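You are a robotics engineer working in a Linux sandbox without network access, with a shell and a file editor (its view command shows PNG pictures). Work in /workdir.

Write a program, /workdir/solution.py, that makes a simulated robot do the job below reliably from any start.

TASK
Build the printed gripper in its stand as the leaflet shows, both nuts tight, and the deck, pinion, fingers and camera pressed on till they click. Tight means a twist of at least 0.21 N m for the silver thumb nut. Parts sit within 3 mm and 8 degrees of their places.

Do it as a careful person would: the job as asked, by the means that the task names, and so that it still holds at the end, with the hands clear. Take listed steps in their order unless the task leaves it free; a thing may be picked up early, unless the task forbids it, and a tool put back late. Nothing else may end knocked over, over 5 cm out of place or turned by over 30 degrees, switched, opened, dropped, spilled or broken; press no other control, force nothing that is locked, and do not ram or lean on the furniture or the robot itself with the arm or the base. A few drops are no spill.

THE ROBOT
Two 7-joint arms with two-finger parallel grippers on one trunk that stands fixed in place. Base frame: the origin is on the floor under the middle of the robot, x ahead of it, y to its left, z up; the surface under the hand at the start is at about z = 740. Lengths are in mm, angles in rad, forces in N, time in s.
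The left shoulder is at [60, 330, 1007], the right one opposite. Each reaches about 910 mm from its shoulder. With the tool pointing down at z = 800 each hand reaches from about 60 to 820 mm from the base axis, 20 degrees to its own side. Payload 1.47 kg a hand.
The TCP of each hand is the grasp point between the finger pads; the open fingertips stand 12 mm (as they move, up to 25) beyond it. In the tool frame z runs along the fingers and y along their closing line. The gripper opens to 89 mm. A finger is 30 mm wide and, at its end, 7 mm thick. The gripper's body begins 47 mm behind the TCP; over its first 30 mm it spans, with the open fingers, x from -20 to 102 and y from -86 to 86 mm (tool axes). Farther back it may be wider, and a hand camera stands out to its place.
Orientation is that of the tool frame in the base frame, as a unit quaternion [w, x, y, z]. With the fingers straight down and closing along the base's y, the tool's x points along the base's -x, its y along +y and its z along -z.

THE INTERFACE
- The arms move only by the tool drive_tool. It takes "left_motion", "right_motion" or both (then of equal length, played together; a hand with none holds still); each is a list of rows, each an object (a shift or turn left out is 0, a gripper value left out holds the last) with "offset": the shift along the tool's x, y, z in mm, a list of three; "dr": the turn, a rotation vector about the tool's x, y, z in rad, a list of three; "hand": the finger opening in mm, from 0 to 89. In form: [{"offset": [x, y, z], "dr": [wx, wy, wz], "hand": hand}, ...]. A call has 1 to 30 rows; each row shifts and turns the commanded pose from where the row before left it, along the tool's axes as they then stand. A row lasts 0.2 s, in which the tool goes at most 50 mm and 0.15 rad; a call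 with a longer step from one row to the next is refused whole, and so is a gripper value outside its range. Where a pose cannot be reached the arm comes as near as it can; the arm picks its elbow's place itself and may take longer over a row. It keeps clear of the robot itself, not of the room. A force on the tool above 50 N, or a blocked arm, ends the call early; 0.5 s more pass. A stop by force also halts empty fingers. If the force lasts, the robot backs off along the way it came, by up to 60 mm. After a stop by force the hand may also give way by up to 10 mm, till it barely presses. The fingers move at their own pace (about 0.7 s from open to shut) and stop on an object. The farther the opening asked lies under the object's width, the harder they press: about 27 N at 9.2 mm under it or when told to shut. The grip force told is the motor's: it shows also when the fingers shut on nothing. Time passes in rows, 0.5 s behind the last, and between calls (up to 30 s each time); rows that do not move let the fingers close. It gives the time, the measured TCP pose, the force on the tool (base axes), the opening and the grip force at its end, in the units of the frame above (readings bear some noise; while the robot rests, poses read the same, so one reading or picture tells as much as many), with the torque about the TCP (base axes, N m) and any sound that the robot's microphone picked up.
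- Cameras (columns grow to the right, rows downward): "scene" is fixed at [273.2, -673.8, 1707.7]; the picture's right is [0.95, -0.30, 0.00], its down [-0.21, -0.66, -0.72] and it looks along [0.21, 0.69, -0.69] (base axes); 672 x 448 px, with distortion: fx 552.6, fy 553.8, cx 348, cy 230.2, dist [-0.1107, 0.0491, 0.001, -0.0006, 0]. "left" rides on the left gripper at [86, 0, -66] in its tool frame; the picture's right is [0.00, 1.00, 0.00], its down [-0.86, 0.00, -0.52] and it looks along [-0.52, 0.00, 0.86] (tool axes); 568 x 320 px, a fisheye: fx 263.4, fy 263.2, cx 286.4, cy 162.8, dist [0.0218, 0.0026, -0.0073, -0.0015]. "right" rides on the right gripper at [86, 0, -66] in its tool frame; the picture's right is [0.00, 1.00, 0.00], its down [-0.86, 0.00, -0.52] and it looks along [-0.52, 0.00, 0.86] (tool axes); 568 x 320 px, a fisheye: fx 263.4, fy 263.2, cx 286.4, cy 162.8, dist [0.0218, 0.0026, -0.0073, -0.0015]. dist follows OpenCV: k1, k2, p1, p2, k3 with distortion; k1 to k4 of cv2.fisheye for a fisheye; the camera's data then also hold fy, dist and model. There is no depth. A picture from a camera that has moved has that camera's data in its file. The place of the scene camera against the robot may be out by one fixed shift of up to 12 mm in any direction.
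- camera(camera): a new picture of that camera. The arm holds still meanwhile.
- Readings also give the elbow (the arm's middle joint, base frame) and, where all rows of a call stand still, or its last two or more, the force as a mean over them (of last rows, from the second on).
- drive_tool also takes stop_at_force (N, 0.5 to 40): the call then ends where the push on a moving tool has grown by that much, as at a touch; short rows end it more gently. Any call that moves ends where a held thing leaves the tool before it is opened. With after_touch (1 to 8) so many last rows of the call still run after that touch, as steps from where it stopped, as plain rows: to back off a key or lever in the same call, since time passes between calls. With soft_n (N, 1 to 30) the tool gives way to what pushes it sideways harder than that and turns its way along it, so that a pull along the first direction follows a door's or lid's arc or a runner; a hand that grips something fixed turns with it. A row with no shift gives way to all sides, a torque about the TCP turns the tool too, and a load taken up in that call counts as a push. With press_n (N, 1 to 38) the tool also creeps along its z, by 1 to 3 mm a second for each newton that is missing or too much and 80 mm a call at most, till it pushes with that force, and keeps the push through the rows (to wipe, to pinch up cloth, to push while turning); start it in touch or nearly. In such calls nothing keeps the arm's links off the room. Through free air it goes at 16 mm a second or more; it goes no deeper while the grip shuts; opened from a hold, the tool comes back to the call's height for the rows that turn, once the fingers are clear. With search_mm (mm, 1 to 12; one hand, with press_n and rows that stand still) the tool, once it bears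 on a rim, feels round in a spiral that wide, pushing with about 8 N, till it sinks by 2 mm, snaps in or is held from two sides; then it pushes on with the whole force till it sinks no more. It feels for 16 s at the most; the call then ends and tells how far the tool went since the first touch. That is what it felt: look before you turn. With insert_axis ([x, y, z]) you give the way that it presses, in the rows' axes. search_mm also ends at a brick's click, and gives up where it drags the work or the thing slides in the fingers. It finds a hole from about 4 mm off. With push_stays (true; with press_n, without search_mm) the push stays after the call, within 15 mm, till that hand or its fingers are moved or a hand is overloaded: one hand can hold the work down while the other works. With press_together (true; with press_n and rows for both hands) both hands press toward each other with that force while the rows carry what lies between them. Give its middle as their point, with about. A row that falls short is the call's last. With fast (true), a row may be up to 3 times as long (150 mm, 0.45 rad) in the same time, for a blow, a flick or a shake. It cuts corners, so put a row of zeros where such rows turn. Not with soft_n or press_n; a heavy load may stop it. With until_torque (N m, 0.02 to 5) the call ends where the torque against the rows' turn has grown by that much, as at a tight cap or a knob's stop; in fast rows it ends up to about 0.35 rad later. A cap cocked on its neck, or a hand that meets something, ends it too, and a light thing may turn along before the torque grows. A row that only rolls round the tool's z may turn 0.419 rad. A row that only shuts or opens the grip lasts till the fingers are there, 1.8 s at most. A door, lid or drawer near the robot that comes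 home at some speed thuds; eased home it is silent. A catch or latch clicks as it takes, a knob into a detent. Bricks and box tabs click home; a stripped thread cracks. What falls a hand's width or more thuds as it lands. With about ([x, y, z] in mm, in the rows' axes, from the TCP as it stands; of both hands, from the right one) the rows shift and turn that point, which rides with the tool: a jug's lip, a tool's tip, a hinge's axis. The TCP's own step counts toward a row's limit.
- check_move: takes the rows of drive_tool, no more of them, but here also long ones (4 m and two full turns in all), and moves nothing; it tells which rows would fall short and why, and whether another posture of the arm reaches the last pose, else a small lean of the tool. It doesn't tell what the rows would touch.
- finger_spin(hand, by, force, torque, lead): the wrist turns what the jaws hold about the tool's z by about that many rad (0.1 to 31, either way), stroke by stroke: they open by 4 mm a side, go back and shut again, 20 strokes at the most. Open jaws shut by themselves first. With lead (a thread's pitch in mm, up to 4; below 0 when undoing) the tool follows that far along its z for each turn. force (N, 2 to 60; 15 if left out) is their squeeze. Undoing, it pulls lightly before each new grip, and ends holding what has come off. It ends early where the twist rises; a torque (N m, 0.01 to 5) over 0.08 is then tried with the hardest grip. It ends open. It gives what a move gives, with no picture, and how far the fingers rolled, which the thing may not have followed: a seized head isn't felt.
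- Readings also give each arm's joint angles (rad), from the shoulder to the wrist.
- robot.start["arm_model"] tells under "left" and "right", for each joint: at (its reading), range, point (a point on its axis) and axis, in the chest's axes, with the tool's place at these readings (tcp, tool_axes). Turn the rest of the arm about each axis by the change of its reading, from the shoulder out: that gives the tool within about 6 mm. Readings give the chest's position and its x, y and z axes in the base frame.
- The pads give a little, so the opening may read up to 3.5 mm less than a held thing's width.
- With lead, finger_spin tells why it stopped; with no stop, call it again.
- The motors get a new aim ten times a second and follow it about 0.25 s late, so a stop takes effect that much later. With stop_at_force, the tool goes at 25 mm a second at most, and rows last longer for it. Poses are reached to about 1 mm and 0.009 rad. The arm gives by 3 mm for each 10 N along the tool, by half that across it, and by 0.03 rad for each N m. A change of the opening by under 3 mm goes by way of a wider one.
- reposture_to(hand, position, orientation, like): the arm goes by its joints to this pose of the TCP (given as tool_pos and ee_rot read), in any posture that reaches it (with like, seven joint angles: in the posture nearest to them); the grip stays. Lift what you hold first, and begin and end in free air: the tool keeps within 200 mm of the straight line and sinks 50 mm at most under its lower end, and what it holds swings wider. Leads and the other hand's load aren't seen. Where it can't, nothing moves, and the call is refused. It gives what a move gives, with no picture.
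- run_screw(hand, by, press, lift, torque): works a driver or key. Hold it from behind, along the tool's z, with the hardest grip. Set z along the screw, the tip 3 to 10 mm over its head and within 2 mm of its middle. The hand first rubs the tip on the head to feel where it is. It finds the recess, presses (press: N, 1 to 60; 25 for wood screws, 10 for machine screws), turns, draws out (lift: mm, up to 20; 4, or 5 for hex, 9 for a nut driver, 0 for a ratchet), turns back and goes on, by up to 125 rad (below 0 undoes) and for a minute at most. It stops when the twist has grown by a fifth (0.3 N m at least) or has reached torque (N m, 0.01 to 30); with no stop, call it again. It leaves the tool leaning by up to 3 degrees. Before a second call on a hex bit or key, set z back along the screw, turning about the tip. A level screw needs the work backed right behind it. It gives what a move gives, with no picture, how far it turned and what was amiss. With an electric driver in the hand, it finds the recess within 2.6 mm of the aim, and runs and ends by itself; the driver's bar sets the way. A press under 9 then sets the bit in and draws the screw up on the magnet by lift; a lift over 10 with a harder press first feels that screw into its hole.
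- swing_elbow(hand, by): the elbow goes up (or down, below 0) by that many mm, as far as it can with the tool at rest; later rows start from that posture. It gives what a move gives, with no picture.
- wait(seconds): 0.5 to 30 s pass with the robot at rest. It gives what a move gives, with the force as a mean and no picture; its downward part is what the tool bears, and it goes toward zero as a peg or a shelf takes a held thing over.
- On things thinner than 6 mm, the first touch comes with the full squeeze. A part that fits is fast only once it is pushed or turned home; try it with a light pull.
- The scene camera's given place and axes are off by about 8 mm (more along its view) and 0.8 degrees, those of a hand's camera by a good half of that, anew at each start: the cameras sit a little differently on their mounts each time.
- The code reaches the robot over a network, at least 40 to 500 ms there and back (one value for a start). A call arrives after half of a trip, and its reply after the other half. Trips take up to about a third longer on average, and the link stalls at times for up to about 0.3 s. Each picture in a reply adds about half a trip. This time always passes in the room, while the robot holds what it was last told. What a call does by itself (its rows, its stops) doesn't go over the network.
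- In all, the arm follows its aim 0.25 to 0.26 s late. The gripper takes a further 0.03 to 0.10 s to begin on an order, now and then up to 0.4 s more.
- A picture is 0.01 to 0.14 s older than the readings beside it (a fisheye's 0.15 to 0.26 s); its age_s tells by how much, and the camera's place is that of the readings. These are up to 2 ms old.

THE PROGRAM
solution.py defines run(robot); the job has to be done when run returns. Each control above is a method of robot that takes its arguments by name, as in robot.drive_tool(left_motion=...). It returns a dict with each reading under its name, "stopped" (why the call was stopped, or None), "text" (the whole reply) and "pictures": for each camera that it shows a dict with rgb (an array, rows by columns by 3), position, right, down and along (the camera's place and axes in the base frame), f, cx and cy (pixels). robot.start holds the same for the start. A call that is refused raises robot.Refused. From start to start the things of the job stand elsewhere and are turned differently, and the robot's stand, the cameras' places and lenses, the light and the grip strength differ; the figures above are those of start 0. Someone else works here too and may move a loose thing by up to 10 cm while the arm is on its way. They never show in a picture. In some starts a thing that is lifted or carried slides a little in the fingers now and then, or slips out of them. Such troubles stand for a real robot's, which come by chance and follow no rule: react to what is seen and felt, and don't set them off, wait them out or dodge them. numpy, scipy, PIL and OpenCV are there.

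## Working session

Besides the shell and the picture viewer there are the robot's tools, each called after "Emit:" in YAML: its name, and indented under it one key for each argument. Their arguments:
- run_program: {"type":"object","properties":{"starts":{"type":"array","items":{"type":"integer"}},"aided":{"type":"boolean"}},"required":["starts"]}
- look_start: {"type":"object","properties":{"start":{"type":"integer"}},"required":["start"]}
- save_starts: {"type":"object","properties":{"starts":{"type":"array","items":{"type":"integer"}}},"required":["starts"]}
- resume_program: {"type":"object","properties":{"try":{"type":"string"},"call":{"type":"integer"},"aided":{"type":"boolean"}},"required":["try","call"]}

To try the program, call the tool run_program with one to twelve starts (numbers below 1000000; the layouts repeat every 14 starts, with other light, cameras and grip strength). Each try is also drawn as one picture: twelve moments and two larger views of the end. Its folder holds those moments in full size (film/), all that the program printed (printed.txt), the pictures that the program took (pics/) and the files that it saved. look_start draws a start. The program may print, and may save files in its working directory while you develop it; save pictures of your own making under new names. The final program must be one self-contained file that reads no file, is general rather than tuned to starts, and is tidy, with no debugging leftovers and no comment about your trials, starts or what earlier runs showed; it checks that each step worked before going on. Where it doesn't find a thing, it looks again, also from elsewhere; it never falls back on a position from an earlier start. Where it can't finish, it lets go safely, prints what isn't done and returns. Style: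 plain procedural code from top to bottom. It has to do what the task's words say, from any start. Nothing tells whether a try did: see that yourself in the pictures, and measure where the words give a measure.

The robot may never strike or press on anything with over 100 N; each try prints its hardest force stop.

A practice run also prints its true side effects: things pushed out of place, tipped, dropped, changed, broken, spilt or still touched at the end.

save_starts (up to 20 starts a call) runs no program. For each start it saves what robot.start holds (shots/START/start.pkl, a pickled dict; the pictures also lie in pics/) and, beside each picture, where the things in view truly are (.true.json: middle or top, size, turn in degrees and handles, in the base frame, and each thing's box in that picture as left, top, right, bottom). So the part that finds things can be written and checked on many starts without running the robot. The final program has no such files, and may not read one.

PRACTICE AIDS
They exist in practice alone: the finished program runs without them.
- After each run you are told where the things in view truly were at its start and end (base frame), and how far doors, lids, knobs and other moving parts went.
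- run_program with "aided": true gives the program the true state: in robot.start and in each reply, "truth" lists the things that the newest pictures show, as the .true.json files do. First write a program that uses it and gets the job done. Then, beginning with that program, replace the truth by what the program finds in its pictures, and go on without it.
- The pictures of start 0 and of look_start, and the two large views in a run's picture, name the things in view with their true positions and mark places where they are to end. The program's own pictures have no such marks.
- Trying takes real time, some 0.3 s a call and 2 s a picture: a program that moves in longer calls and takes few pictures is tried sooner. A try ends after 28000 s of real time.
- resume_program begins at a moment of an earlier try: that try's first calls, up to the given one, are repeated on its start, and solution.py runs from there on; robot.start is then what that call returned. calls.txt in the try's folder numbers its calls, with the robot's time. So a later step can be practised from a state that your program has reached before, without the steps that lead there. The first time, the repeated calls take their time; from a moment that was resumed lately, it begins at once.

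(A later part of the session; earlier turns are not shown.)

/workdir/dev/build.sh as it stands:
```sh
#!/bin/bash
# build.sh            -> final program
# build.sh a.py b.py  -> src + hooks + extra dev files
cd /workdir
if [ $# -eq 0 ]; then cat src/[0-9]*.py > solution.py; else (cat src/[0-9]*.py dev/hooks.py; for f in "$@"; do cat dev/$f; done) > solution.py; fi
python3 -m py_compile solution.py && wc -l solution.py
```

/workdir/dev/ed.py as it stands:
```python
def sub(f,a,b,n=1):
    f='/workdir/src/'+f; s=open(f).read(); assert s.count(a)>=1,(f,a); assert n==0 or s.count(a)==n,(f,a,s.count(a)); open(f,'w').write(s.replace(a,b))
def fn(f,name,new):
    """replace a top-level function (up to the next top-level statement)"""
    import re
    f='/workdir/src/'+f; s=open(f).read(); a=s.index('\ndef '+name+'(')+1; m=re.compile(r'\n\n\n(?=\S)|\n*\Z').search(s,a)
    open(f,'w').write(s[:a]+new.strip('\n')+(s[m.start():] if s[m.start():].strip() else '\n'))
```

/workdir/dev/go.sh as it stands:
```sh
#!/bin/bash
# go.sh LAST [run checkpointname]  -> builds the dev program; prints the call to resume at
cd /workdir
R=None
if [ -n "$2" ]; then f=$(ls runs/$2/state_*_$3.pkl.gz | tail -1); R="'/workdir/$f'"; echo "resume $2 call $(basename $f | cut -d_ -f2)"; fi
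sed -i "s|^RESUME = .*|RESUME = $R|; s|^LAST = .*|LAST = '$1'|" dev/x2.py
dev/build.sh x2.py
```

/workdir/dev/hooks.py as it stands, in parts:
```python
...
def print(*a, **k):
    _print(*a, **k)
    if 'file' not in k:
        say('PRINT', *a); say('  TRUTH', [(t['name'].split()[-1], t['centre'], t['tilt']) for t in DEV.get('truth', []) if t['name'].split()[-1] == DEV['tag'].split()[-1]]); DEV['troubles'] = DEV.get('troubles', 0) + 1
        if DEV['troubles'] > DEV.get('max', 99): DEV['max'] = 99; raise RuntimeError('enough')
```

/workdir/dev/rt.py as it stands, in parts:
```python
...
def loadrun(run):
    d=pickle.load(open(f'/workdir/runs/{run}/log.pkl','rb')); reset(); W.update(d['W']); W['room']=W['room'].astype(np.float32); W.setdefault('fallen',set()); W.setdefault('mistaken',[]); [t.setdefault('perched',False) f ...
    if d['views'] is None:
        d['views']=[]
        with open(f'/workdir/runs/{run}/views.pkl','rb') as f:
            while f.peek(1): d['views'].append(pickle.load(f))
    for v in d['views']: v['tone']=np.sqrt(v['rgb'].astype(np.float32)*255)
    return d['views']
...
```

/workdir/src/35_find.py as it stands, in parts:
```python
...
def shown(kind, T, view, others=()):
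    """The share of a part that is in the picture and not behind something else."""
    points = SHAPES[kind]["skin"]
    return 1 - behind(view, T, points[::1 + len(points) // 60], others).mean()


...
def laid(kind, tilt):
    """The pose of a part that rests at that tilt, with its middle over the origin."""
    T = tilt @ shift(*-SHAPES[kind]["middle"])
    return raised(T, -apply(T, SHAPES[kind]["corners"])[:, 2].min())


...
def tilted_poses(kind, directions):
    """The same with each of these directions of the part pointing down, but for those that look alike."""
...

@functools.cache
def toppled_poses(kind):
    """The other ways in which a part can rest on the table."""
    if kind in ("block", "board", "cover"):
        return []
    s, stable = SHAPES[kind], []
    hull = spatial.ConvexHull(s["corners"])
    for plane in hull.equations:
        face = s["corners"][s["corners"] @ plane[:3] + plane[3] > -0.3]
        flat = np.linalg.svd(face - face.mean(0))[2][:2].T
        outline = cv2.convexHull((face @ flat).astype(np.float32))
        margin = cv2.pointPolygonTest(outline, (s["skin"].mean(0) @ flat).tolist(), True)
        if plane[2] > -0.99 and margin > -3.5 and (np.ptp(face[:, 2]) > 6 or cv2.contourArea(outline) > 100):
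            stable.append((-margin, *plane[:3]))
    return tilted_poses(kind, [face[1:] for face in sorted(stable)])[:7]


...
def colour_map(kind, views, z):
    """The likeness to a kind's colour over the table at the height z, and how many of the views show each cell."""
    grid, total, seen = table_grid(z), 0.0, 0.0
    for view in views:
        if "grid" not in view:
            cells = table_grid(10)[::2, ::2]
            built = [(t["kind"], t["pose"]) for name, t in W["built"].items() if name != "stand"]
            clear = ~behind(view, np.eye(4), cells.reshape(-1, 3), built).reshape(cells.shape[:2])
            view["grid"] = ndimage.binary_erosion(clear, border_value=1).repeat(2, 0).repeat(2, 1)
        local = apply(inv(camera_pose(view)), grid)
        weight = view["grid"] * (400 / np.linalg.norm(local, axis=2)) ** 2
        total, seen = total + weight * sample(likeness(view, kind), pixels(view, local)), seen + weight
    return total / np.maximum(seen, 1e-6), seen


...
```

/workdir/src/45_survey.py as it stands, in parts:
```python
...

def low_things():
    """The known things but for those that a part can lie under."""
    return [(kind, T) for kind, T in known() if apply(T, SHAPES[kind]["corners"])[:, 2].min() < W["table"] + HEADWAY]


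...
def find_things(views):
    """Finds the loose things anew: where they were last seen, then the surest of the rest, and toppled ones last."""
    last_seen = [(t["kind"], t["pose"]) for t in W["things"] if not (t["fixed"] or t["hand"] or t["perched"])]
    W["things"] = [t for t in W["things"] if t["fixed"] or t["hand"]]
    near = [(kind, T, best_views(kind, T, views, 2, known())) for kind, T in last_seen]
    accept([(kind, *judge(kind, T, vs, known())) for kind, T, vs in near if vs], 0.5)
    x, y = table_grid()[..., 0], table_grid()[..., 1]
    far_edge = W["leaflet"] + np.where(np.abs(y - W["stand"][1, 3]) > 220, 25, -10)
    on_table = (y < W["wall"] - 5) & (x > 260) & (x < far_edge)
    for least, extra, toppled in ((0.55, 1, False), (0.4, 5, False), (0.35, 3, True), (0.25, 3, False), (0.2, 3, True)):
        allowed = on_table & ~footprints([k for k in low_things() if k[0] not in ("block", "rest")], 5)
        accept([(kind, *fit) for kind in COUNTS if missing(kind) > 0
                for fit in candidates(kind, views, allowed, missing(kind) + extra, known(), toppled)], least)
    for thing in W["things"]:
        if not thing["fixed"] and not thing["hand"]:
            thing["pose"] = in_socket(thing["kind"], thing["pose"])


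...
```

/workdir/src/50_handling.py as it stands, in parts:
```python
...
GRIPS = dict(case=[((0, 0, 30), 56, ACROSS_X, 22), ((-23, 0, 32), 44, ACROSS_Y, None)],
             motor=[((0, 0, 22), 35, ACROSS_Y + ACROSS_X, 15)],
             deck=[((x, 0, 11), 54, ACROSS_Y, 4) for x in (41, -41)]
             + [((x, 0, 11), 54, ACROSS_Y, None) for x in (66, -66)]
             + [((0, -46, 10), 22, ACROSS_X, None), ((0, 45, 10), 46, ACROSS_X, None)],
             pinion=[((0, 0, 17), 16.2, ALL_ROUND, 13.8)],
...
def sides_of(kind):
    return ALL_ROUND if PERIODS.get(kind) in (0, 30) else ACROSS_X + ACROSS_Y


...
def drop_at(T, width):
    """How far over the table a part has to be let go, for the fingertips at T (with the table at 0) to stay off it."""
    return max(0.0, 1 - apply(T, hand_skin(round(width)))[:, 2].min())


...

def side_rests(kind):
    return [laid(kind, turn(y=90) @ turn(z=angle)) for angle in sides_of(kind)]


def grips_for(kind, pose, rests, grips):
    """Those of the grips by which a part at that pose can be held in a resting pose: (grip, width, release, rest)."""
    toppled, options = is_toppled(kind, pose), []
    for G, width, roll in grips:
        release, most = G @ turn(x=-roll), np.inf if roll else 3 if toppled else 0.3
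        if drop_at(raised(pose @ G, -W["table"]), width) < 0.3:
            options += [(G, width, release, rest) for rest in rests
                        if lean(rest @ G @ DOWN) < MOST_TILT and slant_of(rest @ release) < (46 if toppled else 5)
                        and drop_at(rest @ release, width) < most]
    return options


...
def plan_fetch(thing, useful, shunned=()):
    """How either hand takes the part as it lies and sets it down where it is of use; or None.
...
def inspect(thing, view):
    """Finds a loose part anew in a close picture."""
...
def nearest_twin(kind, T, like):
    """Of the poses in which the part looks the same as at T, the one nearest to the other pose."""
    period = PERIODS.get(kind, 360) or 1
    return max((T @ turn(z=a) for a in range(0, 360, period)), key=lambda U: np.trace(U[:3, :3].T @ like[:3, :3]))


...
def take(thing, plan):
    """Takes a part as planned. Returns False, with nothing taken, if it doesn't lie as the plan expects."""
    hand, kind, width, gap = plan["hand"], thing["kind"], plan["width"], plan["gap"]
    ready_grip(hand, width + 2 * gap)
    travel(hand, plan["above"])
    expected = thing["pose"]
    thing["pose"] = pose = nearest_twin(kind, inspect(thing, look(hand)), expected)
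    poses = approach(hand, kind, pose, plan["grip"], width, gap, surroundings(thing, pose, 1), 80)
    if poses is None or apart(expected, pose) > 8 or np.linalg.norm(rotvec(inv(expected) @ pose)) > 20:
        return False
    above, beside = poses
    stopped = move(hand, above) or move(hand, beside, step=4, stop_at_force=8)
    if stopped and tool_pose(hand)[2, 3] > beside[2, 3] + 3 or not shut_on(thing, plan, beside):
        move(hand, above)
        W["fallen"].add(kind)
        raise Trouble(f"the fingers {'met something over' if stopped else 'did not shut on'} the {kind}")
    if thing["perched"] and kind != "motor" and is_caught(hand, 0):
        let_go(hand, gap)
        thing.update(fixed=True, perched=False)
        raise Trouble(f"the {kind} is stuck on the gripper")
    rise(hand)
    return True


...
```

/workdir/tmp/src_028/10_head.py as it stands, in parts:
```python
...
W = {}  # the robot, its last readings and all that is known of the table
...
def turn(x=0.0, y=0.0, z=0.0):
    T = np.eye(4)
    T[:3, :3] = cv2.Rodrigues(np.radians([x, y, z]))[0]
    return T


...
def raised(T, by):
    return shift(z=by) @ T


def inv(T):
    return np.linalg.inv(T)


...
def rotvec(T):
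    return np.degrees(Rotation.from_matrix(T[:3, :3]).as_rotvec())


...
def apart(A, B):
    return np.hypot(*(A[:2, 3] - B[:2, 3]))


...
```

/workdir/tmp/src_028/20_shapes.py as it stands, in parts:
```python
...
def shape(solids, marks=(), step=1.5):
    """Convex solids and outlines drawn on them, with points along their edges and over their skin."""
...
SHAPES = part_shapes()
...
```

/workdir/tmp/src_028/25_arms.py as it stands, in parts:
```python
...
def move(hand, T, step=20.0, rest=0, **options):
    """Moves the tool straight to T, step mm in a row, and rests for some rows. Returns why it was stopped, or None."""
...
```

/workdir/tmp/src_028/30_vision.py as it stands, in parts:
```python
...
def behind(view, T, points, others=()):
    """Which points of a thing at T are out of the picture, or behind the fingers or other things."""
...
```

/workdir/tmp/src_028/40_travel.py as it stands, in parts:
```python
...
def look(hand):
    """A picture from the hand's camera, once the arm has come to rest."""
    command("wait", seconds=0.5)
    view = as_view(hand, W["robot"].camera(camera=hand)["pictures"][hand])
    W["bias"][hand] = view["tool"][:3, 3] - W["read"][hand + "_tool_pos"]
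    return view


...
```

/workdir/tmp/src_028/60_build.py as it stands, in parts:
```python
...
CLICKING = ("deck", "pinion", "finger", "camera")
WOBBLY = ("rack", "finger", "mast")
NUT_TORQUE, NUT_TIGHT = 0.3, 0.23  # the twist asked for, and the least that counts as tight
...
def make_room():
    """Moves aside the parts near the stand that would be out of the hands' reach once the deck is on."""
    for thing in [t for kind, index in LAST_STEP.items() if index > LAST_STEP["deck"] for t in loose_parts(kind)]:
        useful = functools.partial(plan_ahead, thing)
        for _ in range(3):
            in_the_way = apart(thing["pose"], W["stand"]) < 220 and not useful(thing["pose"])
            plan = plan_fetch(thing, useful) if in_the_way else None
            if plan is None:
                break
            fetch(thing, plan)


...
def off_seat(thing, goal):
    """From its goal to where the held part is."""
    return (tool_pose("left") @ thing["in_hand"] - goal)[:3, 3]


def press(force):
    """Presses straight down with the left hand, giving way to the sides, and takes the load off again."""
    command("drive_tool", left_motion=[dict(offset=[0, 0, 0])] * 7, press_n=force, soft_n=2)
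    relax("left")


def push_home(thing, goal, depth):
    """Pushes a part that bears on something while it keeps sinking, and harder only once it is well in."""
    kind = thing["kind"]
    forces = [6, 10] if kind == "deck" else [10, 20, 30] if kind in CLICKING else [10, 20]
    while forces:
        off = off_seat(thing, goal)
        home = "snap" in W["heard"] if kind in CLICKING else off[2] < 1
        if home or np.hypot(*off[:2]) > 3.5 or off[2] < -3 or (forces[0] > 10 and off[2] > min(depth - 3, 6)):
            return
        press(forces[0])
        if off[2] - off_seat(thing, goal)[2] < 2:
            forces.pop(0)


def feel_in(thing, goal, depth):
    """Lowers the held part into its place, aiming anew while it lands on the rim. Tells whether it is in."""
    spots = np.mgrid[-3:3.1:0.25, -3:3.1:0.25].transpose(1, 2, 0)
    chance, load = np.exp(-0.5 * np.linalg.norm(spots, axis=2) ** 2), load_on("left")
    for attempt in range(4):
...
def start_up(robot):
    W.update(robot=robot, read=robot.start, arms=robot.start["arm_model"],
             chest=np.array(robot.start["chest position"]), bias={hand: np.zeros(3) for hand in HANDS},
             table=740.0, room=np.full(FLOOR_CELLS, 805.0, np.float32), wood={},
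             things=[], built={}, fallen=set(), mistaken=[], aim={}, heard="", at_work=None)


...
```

View /workdir/tmp/o.png

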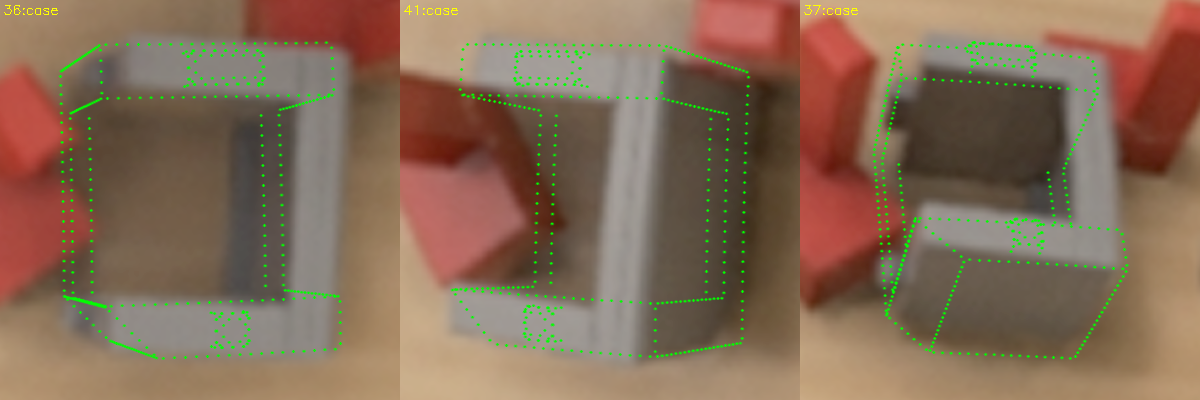

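```bash
cd /workdir/dev; cat > /tmp/e2.py <<'E'
from ed import *
sub('45_survey.py','''((0.55, 1, False), (0.4, 5, False), (0.35, 3, True), (0.25, 3, False), (0.2, 3, True))''','''((0.55, 1, False), (0.4, 5, False), (0.35, 6, True), (0.25, 3, False), (0.2, 3, True))''')
# stable sides
sub('35_find.py','''@functools.cache
def toppled_poses(kind):
    """The other ways in which a part can rest on the table."""
    if kind in ("block", "board", "cover"):
        return []
    s, stable = SHAPES[kind], []
    hull = spatial.ConvexHull(s["corners"])
    for plane in hull.equations:
''','''@functools.cache
def stable_sides(kind, least):
    """The directions, other than its own down, on which a part rests with its weight that far inside its foot."""
    s, stable = SHAPES[kind], []
    for plane in spatial.ConvexHull(s["corners"]).equations:
''')
sub('35_find.py','margin > -3.5 and','margin > least and')
sub('35_find.py','''    return tilted_poses(kind, [face[1:] for face in sorted(stable)])[:7]
''','''    return [face[1:] for face in sorted(stable)]


@functools.cache
def toppled_poses(kind):
    """The other ways in which a part can rest on the table."""
    return [] if kind in ("block", "board", "cover") else tilted_poses(kind, stable_sides(kind, -3.5))[:7]
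''')
fn('50_handling.py','side_rests','''
def side_rests(kind):
    """The ways a part can be laid on its side without falling over."""
    sides = [laid(kind, turn(y=90) @ turn(z=angle)) for angle in sides_of(kind)]
    return [T for T in sides if any(T[2, :3] @ down < -0.85 for down in stable_sides(kind, 0.5))]
''')
sub('50_handling.py','''    expected = thing["pose"]
    thing["pose"] = pose = nearest_twin(kind, inspect(thing, look(hand)), expected)
''','''    pose = expected = thing["pose"]
    view = look(hand)
    if shown(kind, pose, view, built_parts()) > 0.5 or thing["perched"]:  # else the gripper hides it from here
        thing["pose"] = pose = nearest_twin(kind, inspect(thing, view), expected)
''')
sub('35_find.py','''            built = [(t["kind"], t["pose"]) for name, t in W["built"].items() if name != "stand"]
            clear = ~behind(view, np.eye(4), cells.reshape(-1, 3), built).reshape(cells.shape[:2])
''','''            clear = ~behind(view, np.eye(4), cells.reshape(-1, 3), built_parts()).reshape(cells.shape[:2])
''')
sub('45_survey.py','''def low_things(''','''def built_parts():
    return [(t["kind"], t["pose"]) for name, t in W["built"].items() if name != "stand"]


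def low_things(''')
# remember grips that failed
sub('50_handling.py','''        move(hand, above)
        W["fallen"].add(kind)
''','''        move(hand, above)
        W["fallen"].add(kind)
        W["missed"].append(pose @ plan["grip"])
''')
sub('50_handling.py','''        if drop_at(raised(pose @ G, -W["table"]), width) < 0.3:
''','''        missed = any(apart(pose @ G, T) < 8 and np.linalg.norm(rotvec(inv(T) @ pose @ G)) < 10 for T in W["missed"])
        if not missed and drop_at(raised(pose @ G, -W["table"]), width) < 0.3:
''')
sub('60_build.py','mistaken=[], ','mistaken=[], missed=[], ')
fn('60_build.py','push_home','''
def push_home(thing, goal, depth):
    """Pushes a part that bears on something while it sinks, harder only once it is well in. Tells whether it is in."""
    kind, seated = thing["kind"], False
    forces = list(PUSHES.get(kind, (10, 20, 30) if kind in CLICKING else (10, 20)))
    while "snap" not in W["heard"]:
        off = off_seat(thing, goal)
        if np.hypot(*off[:2]) > 3.5 or off[2] < -4:
            return seated and off[2] > -4
        seated = off[2] < NEARLY_HOME.get(kind, 2.5)
        home = off[2] < (-3 if kind in CLICKING else 1)
        if home or not forces or forces[0] > 10 and off[2] > min(depth - 3, 6):
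            return seated
        press(forces[0])
        if off[2] - off_seat(thing, goal)[2] < 2:
            forces.pop(0)
    return True
''')
sub('60_build.py','''        else:
            push_home(thing, goal, depth)
            off, highest = off_seat(thing, goal), 4.5 if thing["kind"] == "deck" else 2.5
            if "snap" in W["heard"] or np.hypot(*off[:2]) < 3.5 and -4 < off[2] < highest:
                return True
            chance''','''        elif push_home(thing, goal, depth):
            return True
        else:
            chance''')
sub('60_build.py','''WOBBLY = (''','''PUSHES = dict(deck=(6, 10), board=())  # these are held far from where they bear, and would turn between the pads
NEARLY_HOME = dict(deck=4.5, board=4.5)  # so they are let go at up to this height over their seat
WOBBLY = (''')
E
PYTHONPATH=. python3 /tmp/e2.py; sed -i "s/W.setdefault('mistaken',\[\]);/W.setdefault('mistaken',[]); W.setdefault('missed',[]);/" rt.py
python3 - <<'E'
from rt import *
for k in GRIPS: print(k,len(side_rests(k)),len(sides_of(k)),[T[2,:3].round(1).tolist() for T in side_rests(k)][:4], [T[2,:3].round(2).tolist() for T,_ in toppled_poses(k)])
E
```

```text
case 4 4 [[-0.0, 1.0, 0.0], [0.0, -1.0, 0.0], [-1.0, 0.0, 0.0], [1.0, 0.0, 0.0]] [[1.0, 0.0, 0.0], [-0.0, -1.0, 0.0], [-0.0, 1.0, 0.0], [-1.0, 0.0, 0.0], [-0.02, -0.26, -0.97], [-0.02, 0.27, -0.96], [-0.0, 0.0, -1.0]]
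motor 4 4 [[-0.0, 1.0, 0.0], [0.0, -1.0, 0.0], [-1.0, 0.0, 0.0], [1.0, 0.0, 0.0]] [[-1.0, 0.0, 0.0], [-0.71, 0.71, 0.0], [-0.57, 0.57, -0.6], [-0.87, 0.0, -0.5]]
deck 4 4 [[-0.0, 1.0, 0.0], [0.0, -1.0, 0.0], [-1.0, 0.0, 0.0], [1.0, 0.0, 0.0]] [[1.0, 0.0, 0.0], [-1.0, 0.0, 0.0], [-0.0, 1.0, 0.0], [-0.0, -1.0, 0.0], [-0.0, -0.34, -0.94], [0.3, 0.95, 0.0], [-0.3, 0.95, 0.0]]
pinion 12 12 [[-1.0, 0.0, 0.0], [-0.9, 0.5, 0.0], [-0.5, 0.9, 0.0], [-0.0, 1.0, 0.0]] [[-0.0, 0.0, -1.0], [-0.9, 0.0, -0.44], [-1.0, 0.0, 0.0]]
rack 3 4 [[-0.0, 1.0, 0.0], [0.0, -1.0, 0.0], [-1.0, 0.0, 0.0]] [[-0.0, -1.0, 0.0], [-1.0, 0.0, 0.0], [-0.0, 0.98, -0.17], [0.54, 0.0, -0.84], [0.52, 0.21, -0.83], [1.0, 0.0, 0.0], [-0.0, 1.0, 0.0]]
cover 4 4 [[-0.0, 1.0, 0.0], [0.0, -1.0, 0.0], [-1.0, 0.0, 0.0], [1.0, 0.0, 0.0]] []
nut 12 12 [[-1.0, 0.0, 0.0], [-0.9, 0.5, 0.0], [-0.5, 0.9, 0.0], [-0.0, 1.0, 0.0]] [[-0.0, 0.0, -1.0], [-0.9, 0.0, 0.43], [-1.0, 0.0, 0.0]]
finger 4 4 [[-0.0, 1.0, 0.0], [0.0, -1.0, 0.0], [-1.0, 0.0, 0.0], [1.0, 0.0, 0.0]] [[1.0, 0.0, 0.0], [-0.0, 1.0, 0.0], [-0.0, -0.89, -0.45], [-0.92, 0.0, -0.39], [-0.0, -1.0, 0.0], [-1.0, 0.0, 0.0]]
tip 4 4 [[-0.0, 1.0, 0.0], [0.0, -1.0, 0.0], [-1.0, 0.0, 0.0], [1.0, 0.0, 0.0]] [[-1.0, 0.0, 0.0], [-0.0, 1.0, 0.0], [-0.0, 0.0, -1.0]]
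board 4 4 [[-0.0, 1.0, 0.0], [0.0, -1.0, 0.0], [-1.0, 0.0, 0.0], [1.0, 0.0, 0.0]] []
mast 4 4 [[-0.0, 1.0, 0.0], [0.0, -1.0, 0.0], [-1.0, 0.0, 0.0], [1.0, 0.0, 0.0]] [[-1.0, 0.0, 0.0]]
camera 12 12 [[-1.0, 0.0, 0.0], [-0.9, 0.5, 0.0], [-0.5, 0.9, 0.0], [-0.0, 1.0, 0.0]] [[-0.0, 0.0, -1.0], [-1.0, 0.0, 0.0]]
```

```bash
cd /workdir/dev; cat > /tmp/e3.py <<'E'
from ed import *
sub('60_build.py','return seated and off[2] > -4','return seated and kind not in CLICKING')
sub('60_build.py','''            in_the_way = apart(thing["pose"], W["stand"]) < 220 and not useful(thing["pose"])
            plan = plan_fetch(thing, useful) if in_the_way else None
''','''            near = any(t is thing for t in W["things"]) and apart(thing["pose"], W["stand"]) < 220
            plan = plan_fetch(thing, useful) if near and not useful(thing["pose"]) else None
''')
E
PYTHONPATH=. python3 /tmp/e3.py; cat p4.py; cat drops_021.py; grep -n "cover" ../runs/02[2-5]_*/dev.txt | grep PRINT | cut -c1-120 | head -20
```

```text
"""share of poses near the assembly without a plan. args: run upright|toppled N steps..."""
from rt import *
import rt,sys,gzip,time
run,mode,N=sys.argv[1],sys.argv[2],int(sys.argv[3]); only=sys.argv[4:]
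reset(); W.update(pickle.load(gzip.open(glob.glob(f'/workdir/runs/{run}/state_*_ready.pkl.gz')[0]))); W['room']=W['room'].astype(np.float32)
W["read"]=pickle.load(open(f'/workdir/shots/0/start.pkl','rb'))
W['things']=[t for t in W['things'] if t['fixed']]; P=dict(stand=W['stand'])
for name,on,off,_ in STEPS:
    P[name]=goal=P[on]@off; k=kind_of(name); rng=np.random.default_rng(1)
    if name.replace(' ','') in only or not only and LAST_STEP[k]==[s[0] for s in STEPS].index(name):
        rests=[r[0] for r in (toppled_poses(k) if mode=='toppled' else resting_poses(k)[:1])]; bad=[]; t0=time.time(); n=0; worst=0
        while rests and n<N:
            R=SHAPES[k]['size'].max()/2; T=W['stand']@shift(rng.uniform(-105-R,105+R),rng.uniform(-70-R,70+R))@turn(z=rng.uniform(0,360))@rests[rng.integers(len(rests))]
            pts=apply(T,SHAPES[k]['skin'])
            if any(within(SHAPES[kk]['hulls'],apply(inv(U),pts),1.5).any() for kk,U in known()): continue
            under=headroom(pts,terrain(0))<-1
            n+=1; th=add_thing(k,T); t=time.time()
            p=next((p for p in plans_for(k,goal) if p[1]),None); worst=max(worst,time.time()-t)
            if p is None: bad.append((*apply(inv(W['stand'])@T,SHAPES[k]['middle'])[:2].round().astype(int).tolist(),round(heading(inv(W['stand'])@T)),'U'*bool(under)))
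            forget(th)
        print(name,len(bad),'of',n,'under',sum(b[3]=='U' for b in bad),f'{time.time()-t0:.0f}s worst {worst:.0f}s',bad[:9],flush=True)
    add_thing(k,goal,fixed=True)
DROPS = {0: {'motor': 'b', 'back rack': 'a', 'right tip': 'b', 'camera': 'a'},
 3: {'pinion': 'a', 'right nut': 'a', 'left finger': 'b', 'mast': 'a'},
 7: {'case': 'b', 'front rack': 'b', 'right finger': 'a', 'left tip': 'a'},
 8: {'pinion': 'b', 'cover': 'a', 'left nut': 'b', 'board': 'a'},
 9: {'deck': 'a', 'right tip': 'a', 'mast': 'b', 'camera': 'b'},
 10: {'motor': 'a', 'left nut': 'a', 'left finger': 'a'}}
../runs/022_start20/dev.txt:364:[325] PRINT cover: the cover did not go in
../runs/022_start20/dev.txt:546:[483] PRINT cover: the cover did not go in
../runs/022_start20/dev.txt:727:[641] PRINT cover: the cover did not go in
../runs/022_start20/dev.txt:909:[799] PRINT cover: the cover did not go in
../runs/022_start20/dev.txt:1090:[957] PRINT cover: the cover did not go in
../runs/022_start20/dev.txt:1271:[1115] PRINT cover: the cover did not go in
../runs/022_start20/dev.txt:1453:[1273] PRINT cover: the cover did not go in
../runs/022_start20/dev.txt:1455:[1273] PRINT FAILED the cover could not be put in
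../runs/022_start20/dev.txt:1470:[1287] PRINT undone ['cover', 'right nut', 'left nut', 'right finger', 'left finger', '
../runs/022_start22/dev.txt:295:[305] PRINT cover: the cover slipped out of the fingers
../runs/022_start22/dev.txt:370:[392] PRINT cover: the cover slipped out of the fingers
../runs/022_start22/dev.txt:430:[455] PRINT cover: no hand can take the cover as it lies
../runs/022_start22/dev.txt:462:[490] PRINT cover: no hand can take the cover as it lies
../runs/022_start22/dev.txt:494:[525] PRINT cover: no hand can take the cover as it lies
../runs/022_start22/dev.txt:526:[560] PRINT cover: no hand can take the cover as it lies
../runs/022_start22/dev.txt:558:[595] PRINT cover: no hand can take the cover as it lies
../runs/022_start22/dev.txt:560:[595] PRINT FAILED the cover could not be put in
../runs/022_start22/dev.txt:569:[602] PRINT undone ['cover', 'right nut', 'left nut', 'right finger', 'left finger', 'ri
```

```bash
cd /workdir; dev/go.sh camera; awk 'length>120{print FILENAME": "FNR}' src/*.py; python3 -m pyflakes <(cat src/[0-9]*.py) 2>&1 | head
```

```text
2165 solution.py
python3.13: No module named pyflakes
```

Emit:
run_program:
  starts: [42,44,45,110,112,48,49]
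  aided: true

```text
start 42: the program ran to its end; ended at 1578 s after 709 calls; force stops 0; side effects: none; picture: runs/029_start42/film.png
truly, at the start (base frame, mm): motor case middle [453.0, 391.0, 764.0], turned 92.0 degrees; stepper motor middle [681.0, 48.0, 770.0], turned -40.0 degrees; deck cover middle [756.0, 124.0, 756.0], turned -88.0 degrees; camera mast middle [767.0, -107.0, 773.0], turned -78.0 degrees; driver board middle [509.0, -21.0, 746.0], turned -180.0 degrees; toothed rack middle [559.0, 35.0, 759.0], turned 11.0 degrees; rubber tip middle [431.0, 187.0, 752.0], turned 28.0 degrees; toothed rack middle [485.0, 84.0, 759.0], turned 2.0 degrees; rubber tip middle [502.0, 270.0, 752.0], turned -103.0 degrees; slide deck middle [708.0, 379.0, 755.0], turned -84.0 degrees; pinion middle [429.0, 294.0, 751.0], turned 73.0 degrees; wrist camera middle [424.0, 98.0, 753.0], turned -171.0 degrees; gripper finger middle [569.0, 297.0, 769.0], turned -104.0 degrees; silver thumb nut middle [567.0, -14.0, 751.0], turned 158.0 degrees; gripper finger middle [408.0, -95.0, 769.0], turned -45.0 degrees; silver thumb nut middle [683.0, 112.0, 751.0], turned -18.0 degrees
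truly, at the end (base frame, mm): motor case middle [605.0, 140.0, 772.0], turned -90.0 degrees; deck cover middle [606.0, 140.0, 811.0], turned -90.0 degrees; camera mast middle [568.0, 139.0, 823.0], turned -91.0 degrees; driver board middle [643.0, 140.0, 813.0], turned -90.0 degrees; rubber tip middle [608.0, 158.0, 868.0], turned 90.0 degrees; rubber tip middle [604.0, 121.0, 868.0], turned -90.0 degrees; slide deck middle [603.0, 140.0, 805.0], turned -90.0 degrees; pinion middle [605.0, 139.0, 807.0], turned 31.0 degrees; wrist camera middle [568.0, 139.0, 856.0], turned -142.0 degrees; gripper finger middle [614.0, 113.0, 847.0], turned -90.0 degrees; silver thumb nut middle [605.0, 214.0, 825.0], turned -128.0 degrees; gripper finger middle [598.0, 166.0, 847.0], turned 90.0 degrees; silver thumb nut middle [606.0, 66.0, 825.0], turned -10.0 degrees; brown mailer left front ear middle [486.0, -484.0, 741.0], turned to -0.0 degrees (shut 90.0, open 0.0); address label middle [576.0, -285.0, 815.0], turned -90.0 degrees; brown mailer left inner wall middle [575.0, -406.0, 741.0], turned to 0.0 degrees (shut 90.0, open 0.0)
truly, parts that move: brown mailer left front ear turns from 90 (shut) to 0 (open) degrees: -0 at the start, -0 to -0 on the way, -0 at the end; brown mailer left inner wall turns from 90 (shut) to 0 (open) degrees: 0 at the start, 0 to 0 on the way, 0 at the end
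pinion: no pinion was seen
undone []

start 44: the program ran to its end; ended at 1547 s after 733 calls; force stops 0; side effects: none; picture: runs/029_start44/film.png
truly, at the start (base frame, mm): motor case middle [400.0, 363.0, 764.0], turned -155.0 degrees; stepper motor middle [700.0, 533.0, 770.0], turned 150.0 degrees; deck cover middle [747.0, 135.0, 756.0], turned -91.0 degrees; camera mast middle [662.0, 83.0, 773.0], turned -81.0 degrees; driver board middle [444.0, 200.0, 746.0], turned -33.0 degrees; toothed rack middle [551.0, 475.0, 759.0], turned 65.0 degrees; rubber tip middle [436.0, 90.0, 752.0], turned -156.0 degrees; toothed rack middle [593.0, 382.0, 759.0], turned -137.0 degrees; rubber tip middle [330.0, 122.0, 752.0], turned -60.0 degrees; slide deck middle [734.0, 398.0, 755.0], turned -38.0 degrees; pinion middle [537.0, 176.0, 751.0], turned 17.0 degrees; wrist camera middle [645.0, -34.0, 753.0], turned -174.0 degrees; gripper finger middle [370.0, -18.0, 769.0], turned 2.0 degrees; silver thumb nut middle [475.0, 138.0, 751.0], turned 88.0 degrees; gripper finger middle [832.0, -85.0, 769.0], turned 171.0 degrees; silver thumb nut middle [589.0, 75.0, 751.0], turned -130.0 degrees
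truly, at the end (base frame, mm): deck cover middle [605.0, 240.0, 811.0], turned -90.0 degrees; camera mast middle [567.0, 240.0, 823.0], turned 0.0 degrees; driver board middle [641.0, 240.0, 813.0], turned -90.0 degrees; toothed rack middle [621.0, 230.0, 815.0], turned -90.0 degrees; rubber tip middle [604.0, 220.0, 868.0], turned -90.0 degrees; rubber tip middle [607.0, 258.0, 868.0], turned 90.0 degrees; slide deck middle [603.0, 240.0, 805.0], turned -90.0 degrees; pinion middle [605.0, 240.0, 807.0], turned -29.0 degrees; wrist camera middle [567.0, 240.0, 856.0], turned 100.0 degrees; gripper finger middle [613.0, 212.0, 847.0], turned -90.0 degrees; silver thumb nut middle [605.0, 314.0, 825.0], turned 93.0 degrees; gripper finger middle [597.0, 266.0, 847.0], turned 90.0 degrees; silver thumb nut middle [605.0, 166.0, 825.0], turned -107.0 degrees; brown mailer left front ear middle [486.0, -384.0, 741.0], turned to -0.0 degrees (shut 90.0, open 0.0); brown mailer front wall middle [485.0, -500.0, 741.0], turned to 0.0 degrees (shut 90.0, open 0.0); brown mailer left outer wall middle [575.0, -375.0, 741.0], turned to -0.0 degrees (shut 90.0, open 0.0)
truly, parts that move: brown mailer left front ear turns from 90 (shut) to 0 (open) degrees: -0 at the start, -0 to -0 on the way, -0 at the end; brown mailer front wall turns from 90 (shut) to 0 (open) degrees: 0 at the start, 0 to 0 on the way, 0 at the end; brown mailer left outer wall turns from 90 (shut) to 0 (open) degrees: -0 at the start, -0 to -0 on the way, -0 at the end
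front rack: no rack was seen
undone []

start 45: the program ran to its end; ended at 2196 s after 1033 calls; force stops 0; side effects: none; picture: runs/029_start45/film.png
truly, at the start (base frame, mm): motor case middle [478.0, -11.0, 764.0], turned -84.0 degrees; stepper motor middle [599.0, -37.0, 770.0], turned -49.0 degrees; deck cover middle [782.0, 93.0, 756.0], turned -90.0 degrees; camera mast middle [761.0, -113.0, 773.0], turned -112.0 degrees; driver board middle [677.0, -9.0, 746.0], turned 172.0 degrees; toothed rack middle [503.0, 385.0, 759.0], turned -58.0 degrees; rubber tip middle [526.0, 82.0, 752.0], turned 95.0 degrees; toothed rack middle [396.0, 202.0, 759.0], turned 173.0 degrees; rubber tip middle [698.0, 89.0, 752.0], turned 5.0 degrees; slide deck middle [733.0, 333.0, 755.0], turned -112.0 degrees; pinion middle [438.0, 339.0, 751.0], turned 173.0 degrees; wrist camera middle [763.0, -239.0, 753.0], turned -26.0 degrees; gripper finger middle [626.0, -117.0, 769.0], turned -153.0 degrees; silver thumb nut middle [468.0, 179.0, 751.0], turned -130.0 degrees; gripper finger middle [492.0, 286.0, 769.0], turned 176.0 degrees; silver thumb nut middle [664.0, -183.0, 751.0], turned -66.0 degrees
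truly, at the end (base frame, mm): deck cover middle [605.0, 140.0, 811.0], turned 90.0 degrees; camera mast middle [567.0, 140.0, 823.0], turned -92.0 degrees; driver board middle [642.0, 140.0, 813.0], turned -90.0 degrees; rubber tip middle [603.0, 121.0, 868.0], turned -90.0 degrees; rubber tip middle [574.0, 93.0, 760.0], turned -97.0 degrees; slide deck middle [603.0, 140.0, 805.0], turned -90.0 degrees; pinion middle [606.0, 140.0, 807.0], turned -90.0 degrees; wrist camera middle [567.0, 140.0, 856.0], turned -19.0 degrees; gripper finger middle [598.0, 168.0, 847.0], turned 91.0 degrees; silver thumb nut middle [605.0, 66.0, 825.0], turned -35.0 degrees; gripper finger middle [614.0, 113.0, 847.0], turned -89.0 degrees; silver thumb nut middle [606.0, 214.0, 825.0], turned -92.0 degrees; brown mailer left front ear middle [486.0, -484.0, 741.0], turned to -0.0 degrees (shut 90.0, open 0.0); address label middle [576.0, -285.0, 815.0], turned -90.0 degrees; brown mailer left inner wall middle [575.0, -406.0, 741.0], turned to 0.0 degrees (shut 90.0, open 0.0); brown mailer front wall middle [485.0, -600.0, 741.0], turned to 0.0 degrees (shut 90.0, open 0.0)
truly, parts that move: brown mailer left front ear turns from 90 (shut) to 0 (open) degrees: -0 at the start, -0 to -0 on the way, -0 at the end; brown mailer left inner wall turns from 90 (shut) to 0 (open) degrees: 0 at the start, 0 to 0 on the way, 0 at the end; brown mailer front wall turns from 90 (shut) to 0 (open) degrees: 0 at the start, 0 to 0 on the way, 0 at the end
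left tip: no tip was seen
left tip: no tip was seen
left tip: no tip was seen
left tip: no tip was seen
left tip: no tip was seen
left tip: no tip was seen
left tip: no tip was seen
FAILED the left tip could not be put in
undone ['left tip']

start 110: the program ran to its end; ended at 1693 s after 807 calls; force stops 0; side effects: none; picture: runs/029_start110/film.png
truly, at the start (base frame, mm): motor case middle [501.0, 310.0, 764.0], turned 65.0 degrees; stepper motor middle [375.0, 402.0, 770.0], turned 77.0 degrees; deck cover middle [720.0, 97.0, 756.0], turned -84.0 degrees; camera mast middle [719.0, -101.0, 773.0], turned -103.0 degrees; driver board middle [538.0, -116.0, 746.0], turned 119.0 degrees; toothed rack middle [563.0, 398.0, 759.0], turned -134.0 degrees; rubber tip middle [473.0, 82.0, 752.0], turned -22.0 degrees; toothed rack middle [459.0, 191.0, 759.0], turned -11.0 degrees; rubber tip middle [408.0, 55.0, 752.0], turned 65.0 degrees; slide deck middle [755.0, 377.0, 755.0], turned -84.0 degrees; pinion middle [779.0, 243.0, 751.0], turned -106.0 degrees; wrist camera middle [534.0, 32.0, 753.0], turned 36.0 degrees; gripper finger middle [732.0, -204.0, 769.0], turned 179.0 degrees; silver thumb nut middle [538.0, 230.0, 751.0], turned -10.0 degrees; gripper finger middle [475.0, -203.0, 769.0], turned 67.0 degrees; silver thumb nut middle [651.0, 239.0, 751.0], turned -152.0 degrees
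truly, at the end (base frame, mm): motor case middle [605.0, 140.0, 772.0], turned -90.0 degrees; stepper motor middle [606.0, 139.0, 783.0], turned 90.0 degrees; deck cover middle [606.0, 140.0, 811.0], turned -90.0 degrees; camera mast middle [568.0, 139.0, 823.0], turned -90.0 degrees; driver board middle [641.0, 140.0, 813.0], turned -90.0 degrees; rubber tip middle [604.0, 120.0, 868.0], turned 88.0 degrees; toothed rack middle [622.0, 130.0, 815.0], turned -90.0 degrees; rubber tip middle [608.0, 158.0, 868.0], turned 91.0 degrees; slide deck middle [603.0, 140.0, 805.0], turned -90.0 degrees; pinion middle [606.0, 139.0, 807.0], turned -30.0 degrees; wrist camera middle [568.0, 139.0, 856.0], turned 154.0 degrees; gripper finger middle [598.0, 166.0, 847.0], turned 91.0 degrees; silver thumb nut middle [606.0, 66.0, 825.0], turned -1.0 degrees; gripper finger middle [614.0, 112.0, 847.0], turned -91.0 degrees; silver thumb nut middle [605.0, 214.0, 825.0], turned -31.0 degrees; brown mailer left front ear middle [486.0, -484.0, 741.0], turned to -0.0 degrees (shut 90.0, open 0.0)
truly, parts that move: brown mailer left front ear turns from 90 (shut) to 0 (open) degrees: -0 at the start, -0 to -0 on the way, -0 at the end
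motor: the motor is not as it was
motor: no motor was seen
left finger: the finger slipped out of the fingers
left finger: the finger slipped out of the fingers
undone []

start 112: the program ran to its end; ended at 917 s after 610 calls; force stops 0; side effects: none; picture: runs/029_start112/film.png
truly, at the start (base frame, mm): motor case middle [453.0, 391.0, 764.0], turned 92.0 degrees; stepper motor middle [681.0, 47.0, 770.0], turned -40.0 degrees; deck cover middle [756.0, 124.0, 756.0], turned -88.0 degrees; camera mast middle [766.0, -107.0, 773.0], turned -78.0 degrees; driver board middle [509.0, -21.0, 746.0], turned -180.0 degrees; toothed rack middle [559.0, 35.0, 759.0], turned 11.0 degrees; rubber tip middle [431.0, 187.0, 752.0], turned 28.0 degrees; toothed rack middle [486.0, 84.0, 759.0], turned 2.0 degrees; rubber tip middle [502.0, 270.0, 752.0], turned -103.0 degrees; slide deck middle [708.0, 379.0, 755.0], turned -84.0 degrees; pinion middle [429.0, 294.0, 751.0], turned 73.0 degrees; wrist camera middle [424.0, 98.0, 753.0], turned -171.0 degrees; gripper finger middle [569.0, 297.0, 769.0], turned -104.0 degrees; silver thumb nut middle [567.0, -14.0, 751.0], turned 158.0 degrees; gripper finger middle [408.0, -95.0, 769.0], turned -45.0 degrees; silver thumb nut middle [683.0, 112.0, 751.0], turned -18.0 degrees
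truly, at the end (base frame, mm): motor case middle [605.0, 140.0, 772.0], turned -90.0 degrees; stepper motor middle [605.0, 139.0, 783.0], turned -89.0 degrees; deck cover middle [554.0, 84.0, 750.0], turned -70.0 degrees; camera mast middle [766.0, -107.0, 773.0], turned -78.0 degrees; driver board middle [491.0, -121.0, 746.0], turned 180.0 degrees; toothed rack middle [588.0, 149.0, 815.0], turned 90.0 degrees; rubber tip middle [371.0, 159.0, 752.0], turned 30.0 degrees; toothed rack middle [621.0, 130.0, 815.0], turned -90.0 degrees; rubber tip middle [572.0, -140.0, 752.0], turned -90.0 degrees; slide deck middle [602.0, 140.0, 805.0], turned -90.0 degrees; pinion middle [605.0, 139.0, 807.0], turned 149.0 degrees; wrist camera middle [392.0, 79.0, 753.0], turned -173.0 degrees; gripper finger middle [569.0, 297.0, 769.0], turned -104.0 degrees; silver thumb nut middle [412.0, 0.0, 751.0], turned 166.0 degrees; gripper finger middle [408.0, -95.0, 769.0], turned -45.0 degrees; silver thumb nut middle [431.0, -200.0, 751.0], turned -9.0 degrees
cover: the cover slipped out of the fingers
cover: the cover slipped out of the fingers
cover: no hand can take the cover as it lies
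cover: no hand can take the cover as it lies
cover: no hand can take the cover as it lies
cover: no hand can take the cover as it lies
cover: no hand can take the cover as it lies
FAILED the cover could not be put in
undone ['cover', 'right nut', 'left nut', 'right finger', 'left finger', 'right tip', 'left tip', 'board', 'mast', 'camera']

start 48: the program ran to its end; ended at 1108 s after 537 calls; force stops 0; side effects: none; picture: runs/029_start48/film.png
truly, at the start (base frame, mm): motor case middle [391.0, 235.0, 764.0], turned -72.0 degrees; stepper motor middle [644.0, 313.0, 770.0], turned 17.0 degrees; deck cover middle [779.0, 110.0, 756.0], turned -89.0 degrees; camera mast middle [680.0, -163.0, 773.0], turned -70.0 degrees; driver board middle [422.0, -63.0, 746.0], turned -56.0 degrees; toothed rack middle [539.0, 349.0, 759.0], turned 126.0 degrees; rubber tip middle [361.0, -63.0, 752.0], turned 179.0 degrees; toothed rack middle [714.0, 61.0, 759.0], turned 66.0 degrees; rubber tip middle [526.0, -14.0, 752.0], turned -88.0 degrees; slide deck middle [758.0, 370.0, 755.0], turned 113.0 degrees; pinion middle [449.0, 134.0, 751.0], turned -59.0 degrees; wrist camera middle [494.0, -118.0, 753.0], turned -5.0 degrees; gripper finger middle [576.0, -4.0, 769.0], turned 121.0 degrees; silver thumb nut middle [547.0, -100.0, 751.0], turned 139.0 degrees; gripper finger middle [373.0, 2.0, 769.0], turned -148.0 degrees; silver thumb nut middle [508.0, 211.0, 751.0], turned 98.0 degrees
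truly, at the end (base frame, mm): motor case middle [605.0, 140.0, 772.0], turned -90.0 degrees; deck cover middle [605.0, 140.0, 811.0], turned 90.0 degrees; camera mast middle [567.0, 140.0, 823.0], turned -93.0 degrees; driver board middle [643.0, 140.0, 813.0], turned -90.0 degrees; rubber tip middle [607.0, 157.0, 868.0], turned -92.0 degrees; rubber tip middle [603.0, 122.0, 868.0], turned 88.0 degrees; slide deck middle [603.0, 140.0, 805.0], turned -91.0 degrees; pinion middle [605.0, 140.0, 807.0], turned -147.0 degrees; wrist camera middle [567.0, 140.0, 856.0], turned 22.0 degrees; gripper finger middle [613.0, 114.0, 847.0], turned -91.0 degrees; silver thumb nut middle [606.0, 214.0, 825.0], turned -92.0 degrees; gripper finger middle [597.0, 165.0, 847.0], turned 89.0 degrees; silver thumb nut middle [605.0, 66.0, 825.0], turned 125.0 degrees; brown mailer left front ear middle [486.0, -484.0, 741.0], turned to -0.0 degrees (shut 90.0, open 0.0); address label middle [576.0, -285.0, 815.0], turned -90.0 degrees; brown mailer left inner wall middle [575.0, -406.0, 741.0], turned to 0.0 degrees (shut 90.0, open 0.0)
truly, parts that move: brown mailer left front ear turns from 90 (shut) to 0 (open) degrees: -0 at the start, -0 to -0 on the way, -0 at the end; brown mailer left inner wall turns from 90 (shut) to 0 (open) degrees: 0 at the start, 0 to 0 on the way, 0 at the end
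undone []

start 49: the program ran to its end; ended at 1524 s after 679 calls; force stops 0; side effects: none; picture: runs/029_start49/film.png
truly, at the start (base frame, mm): motor case middle [598.0, 30.0, 764.0], turned -136.0 degrees; stepper motor middle [513.0, 297.0, 770.0], turned -52.0 degrees; deck cover middle [784.0, 88.0, 756.0], turned -87.0 degrees; camera mast middle [759.0, -163.0, 773.0], turned -70.0 degrees; driver board middle [520.0, -178.0, 746.0], turned -119.0 degrees; toothed rack middle [389.0, 303.0, 759.0], turned -155.0 degrees; rubber tip middle [666.0, 65.0, 752.0], turned 142.0 degrees; toothed rack middle [402.0, 106.0, 759.0], turned 174.0 degrees; rubber tip middle [466.0, -77.0, 752.0], turned -12.0 degrees; slide deck middle [660.0, 319.0, 755.0], turned 178.0 degrees; pinion middle [542.0, 200.0, 751.0], turned 127.0 degrees; wrist camera middle [612.0, -65.0, 753.0], turned 21.0 degrees; gripper finger middle [484.0, 103.0, 769.0], turned -30.0 degrees; silver thumb nut middle [655.0, -143.0, 751.0], turned -21.0 degrees; gripper finger middle [693.0, 139.0, 769.0], turned -108.0 degrees; silver thumb nut middle [507.0, -20.0, 751.0], turned 130.0 degrees
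truly, at the end (base frame, mm): motor case middle [605.0, 140.0, 772.0], turned -90.0 degrees; stepper motor middle [605.0, 140.0, 783.0], turned 90.0 degrees; deck cover middle [606.0, 140.0, 811.0], turned -90.0 degrees; camera mast middle [568.0, 140.0, 823.0], turned -92.0 degrees; driver board middle [642.0, 140.0, 813.0], turned -90.0 degrees; rubber tip middle [603.0, 120.0, 868.0], turned 91.0 degrees; rubber tip middle [607.0, 157.0, 868.0], turned 89.0 degrees; slide deck middle [603.0, 140.0, 805.0], turned -90.0 degrees; pinion middle [605.0, 140.0, 807.0], turned 151.0 degrees; wrist camera middle [568.0, 140.0, 856.0], turned 77.0 degrees; gripper finger middle [613.0, 112.0, 847.0], turned -89.0 degrees; silver thumb nut middle [606.0, 214.0, 825.0], turned -46.0 degrees; gripper finger middle [598.0, 166.0, 847.0], turned 89.0 degrees; silver thumb nut middle [605.0, 66.0, 825.0], turned 157.0 degrees; brown mailer left front ear middle [486.0, -484.0, 741.0], turned to -0.0 degrees (shut 90.0, open 0.0); address label middle [576.0, -285.0, 815.0], turned -90.0 degrees
truly, parts that move: brown mailer left front ear turns from 90 (shut) to 0 (open) degrees: -0 at the start, -0 to -0 on the way, -0 at the end
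deck: the deck slipped out of the fingers
undone []
```

```bash
cd /workdir; sed -n '/===== cover/,$p' runs/029_start112/dev.txt | grep -E "plan_fetch|study|PRINT|SLI|inspect|LOST|TRUTH|fallen" | cut -c1-220 | head -24; echo; grep -B12 "LOST.*slipped" runs/029_start112/dev.txt | cut -c1-150 | head -30
```

```text
[249] inspect cover 0.74 [ 370. -219.] lean 0 moved 0.8
[255] LOST drive_tool the cover slipped out of the fingers None [370.1, -219.6, 833.3] [260.3, -370.2, 930.1] 402.5
[255] PRINT cover: the cover slipped out of the fingers
[255]   TRUTH [('cover', [370.0, -220.0, 743.0], 0)]
[301] study cover 1s 0.6 [ 373. -220.  743.] lean 0 TRUE [([373.0, -220.0, 742.0], 0)]
[306] inspect cover 0.82 [ 372. -220.] lean 0 moved 0.5
[313] LOST reposture_to the cover slipped out of the fingers None [602.2, 131.8, 886.3] [260.2, -369.9, 930.4] 476.7
[313] PRINT cover: the cover slipped out of the fingers
[313]   TRUTH [('cover', [373.0, -220.0, 812.0], 0)]
[358] study cover 5s 0.82 [553.  85. 751.] lean 17 TRUE [([554.0, 84.0, 750.0], 17)]
[358] plan_fetch cover 2s None
[358] plan_fetch cover 1s None
[358] plan_fetch nut 0s ('left', 'tilt', 0, 'w', 28, 'to', array([410.,   0.]), 'lean', 0)
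[362] inspect nut 0.61 [566. -18.] lean 0 moved 0.3
[375] plan_fetch cover 1s None
[375] plan_fetch cover 1s None
[375] plan_fetch board 0s ('left', 'tilt', 15, 'w', 36, 'to', array([ 490., -140.]), 'lean', 90)
[379] inspect board 0.63 [508. -40.] lean 90 moved 0.7
[388] SLID board [-0.2  0.   0.8  0.1  2.  -0.2]
[392] plan_fetch cover 1s None
[392] plan_fetch cover 1s None
[392] plan_fetch tip 0s ('left', 'tilt', 0, 'w', 22.7, 'to', array([370., 160.]), 'lean', 0)
[396] inspect tip 0.84 [430. 187.] lean 0 moved 0.5
[409] plan_fetch cover 1s None

[245]    truth rack [ -8.5 -16.2  74.7] yaw 180.0 tilt 0 [796.0, 834.0]
[245]    truth rack [10.6 16.8 74.7] yaw -0.0 tilt 0 [796.0, 834.0]
[245] CHECKPOINT frontrack cpu 36s 245 MB 15:09:15
[245] ===== cover
[246]   drive l n=1  [603.0, 133.6, 896.3] F [1.5, 0.7, 0.1] M [0.0, -0.01, 0.02] w 65.5 0.0  
[247]   repos l n=0  [370.6, -219.7, 829.0] F [-0.5, -0.2, -0.4] M [0.0, 0.02, 0.04] w 65.5 0.0  
[249]   picture 57:cover
[249] inspect cover 0.74 [ 370. -219.] lean 0 moved 0.8
[250]   drive l n=1  [370.6, -220.5, 830.2] F [0.5, -0.2, -0.8] M [-0.02, -0.01, 0.02] w 65.5 0.1  
[251]   drive l n=17 {'stop_at_force': 8} [370.4, -220.2, 763.5] F [-0.4, -0.1, -0.9] M [0.01, -0.03, -0.05] w 65.5 0.1  
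[252]   drive l n=1  [370.4, -220.2, 763.6] F [-1.0, -0.3, 0.2] M [0.01, -0.01, -0.03] w 53.7 23.0  
[254]   picture 58:cover
[255] LOST drive_tool the cover slipped out of the fingers None [370.1, -219.6, 833.3] [260.3, -370.2, 930.1] 402.5
--
[301]   picture 70:cover
[301] study cover 1s 0.6 [ 373. -220.  743.] lean 0 TRUE [([373.0, -220.0, 742.0], 0)]
[302]   drive l n=1  [331.0, 289.2, 999.1] F [1.0, 0.0, 0.0] M [0.02, -0.01, 0.0] w 65.5 0.1  
[303]   repos r n=0  [259.7, -370.4, 930.2] F [0.3, -0.7, -0.8] M [0.03, 0.0, 0.01] w 88.7 0.2  
[304]   repos l n=0  [373.5, -219.8, 829.3] F [-0.7, 1.1, 0.6] M [-0.03, 0.02, -0.01] w 65.5 0.1  
[306]   picture 71:cover
[306] inspect cover 0.82 [ 372. -220.] lean 0 moved 0.5
[307]   drive l n=1  [372.2, -220.5, 829.3] F [0.3, -0.4, -0.1] M [-0.03, -0.02, 0.02] w 65.5 0.1  
[308]   drive l n=17 {'stop_at_force': 8} [373.4, -220.8, 763.3] F [-0.1, -0.6, 1.5] M [0.01, -0.02, 0.02] w 65.5 0.1  
[309]   drive l n=1  [373.3, -220.6, 763.3] F [0.3, -0.2, -0.2] M [0.03, 0.01, -0.01] w 54.0 23.0  
[311]   picture 72:cover
[312]   drive l n=7  [372.7, -220.4, 833.1] F [-0.4, 0.4, 0.0] M [0.0, -0.02, -0.02] w 54.0 22.8  
[313] LOST reposture_to the cover slipped out of the fingers None [602.2, 131.8, 886.3] [260.2, -369.9, 930.4] 476.7
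```

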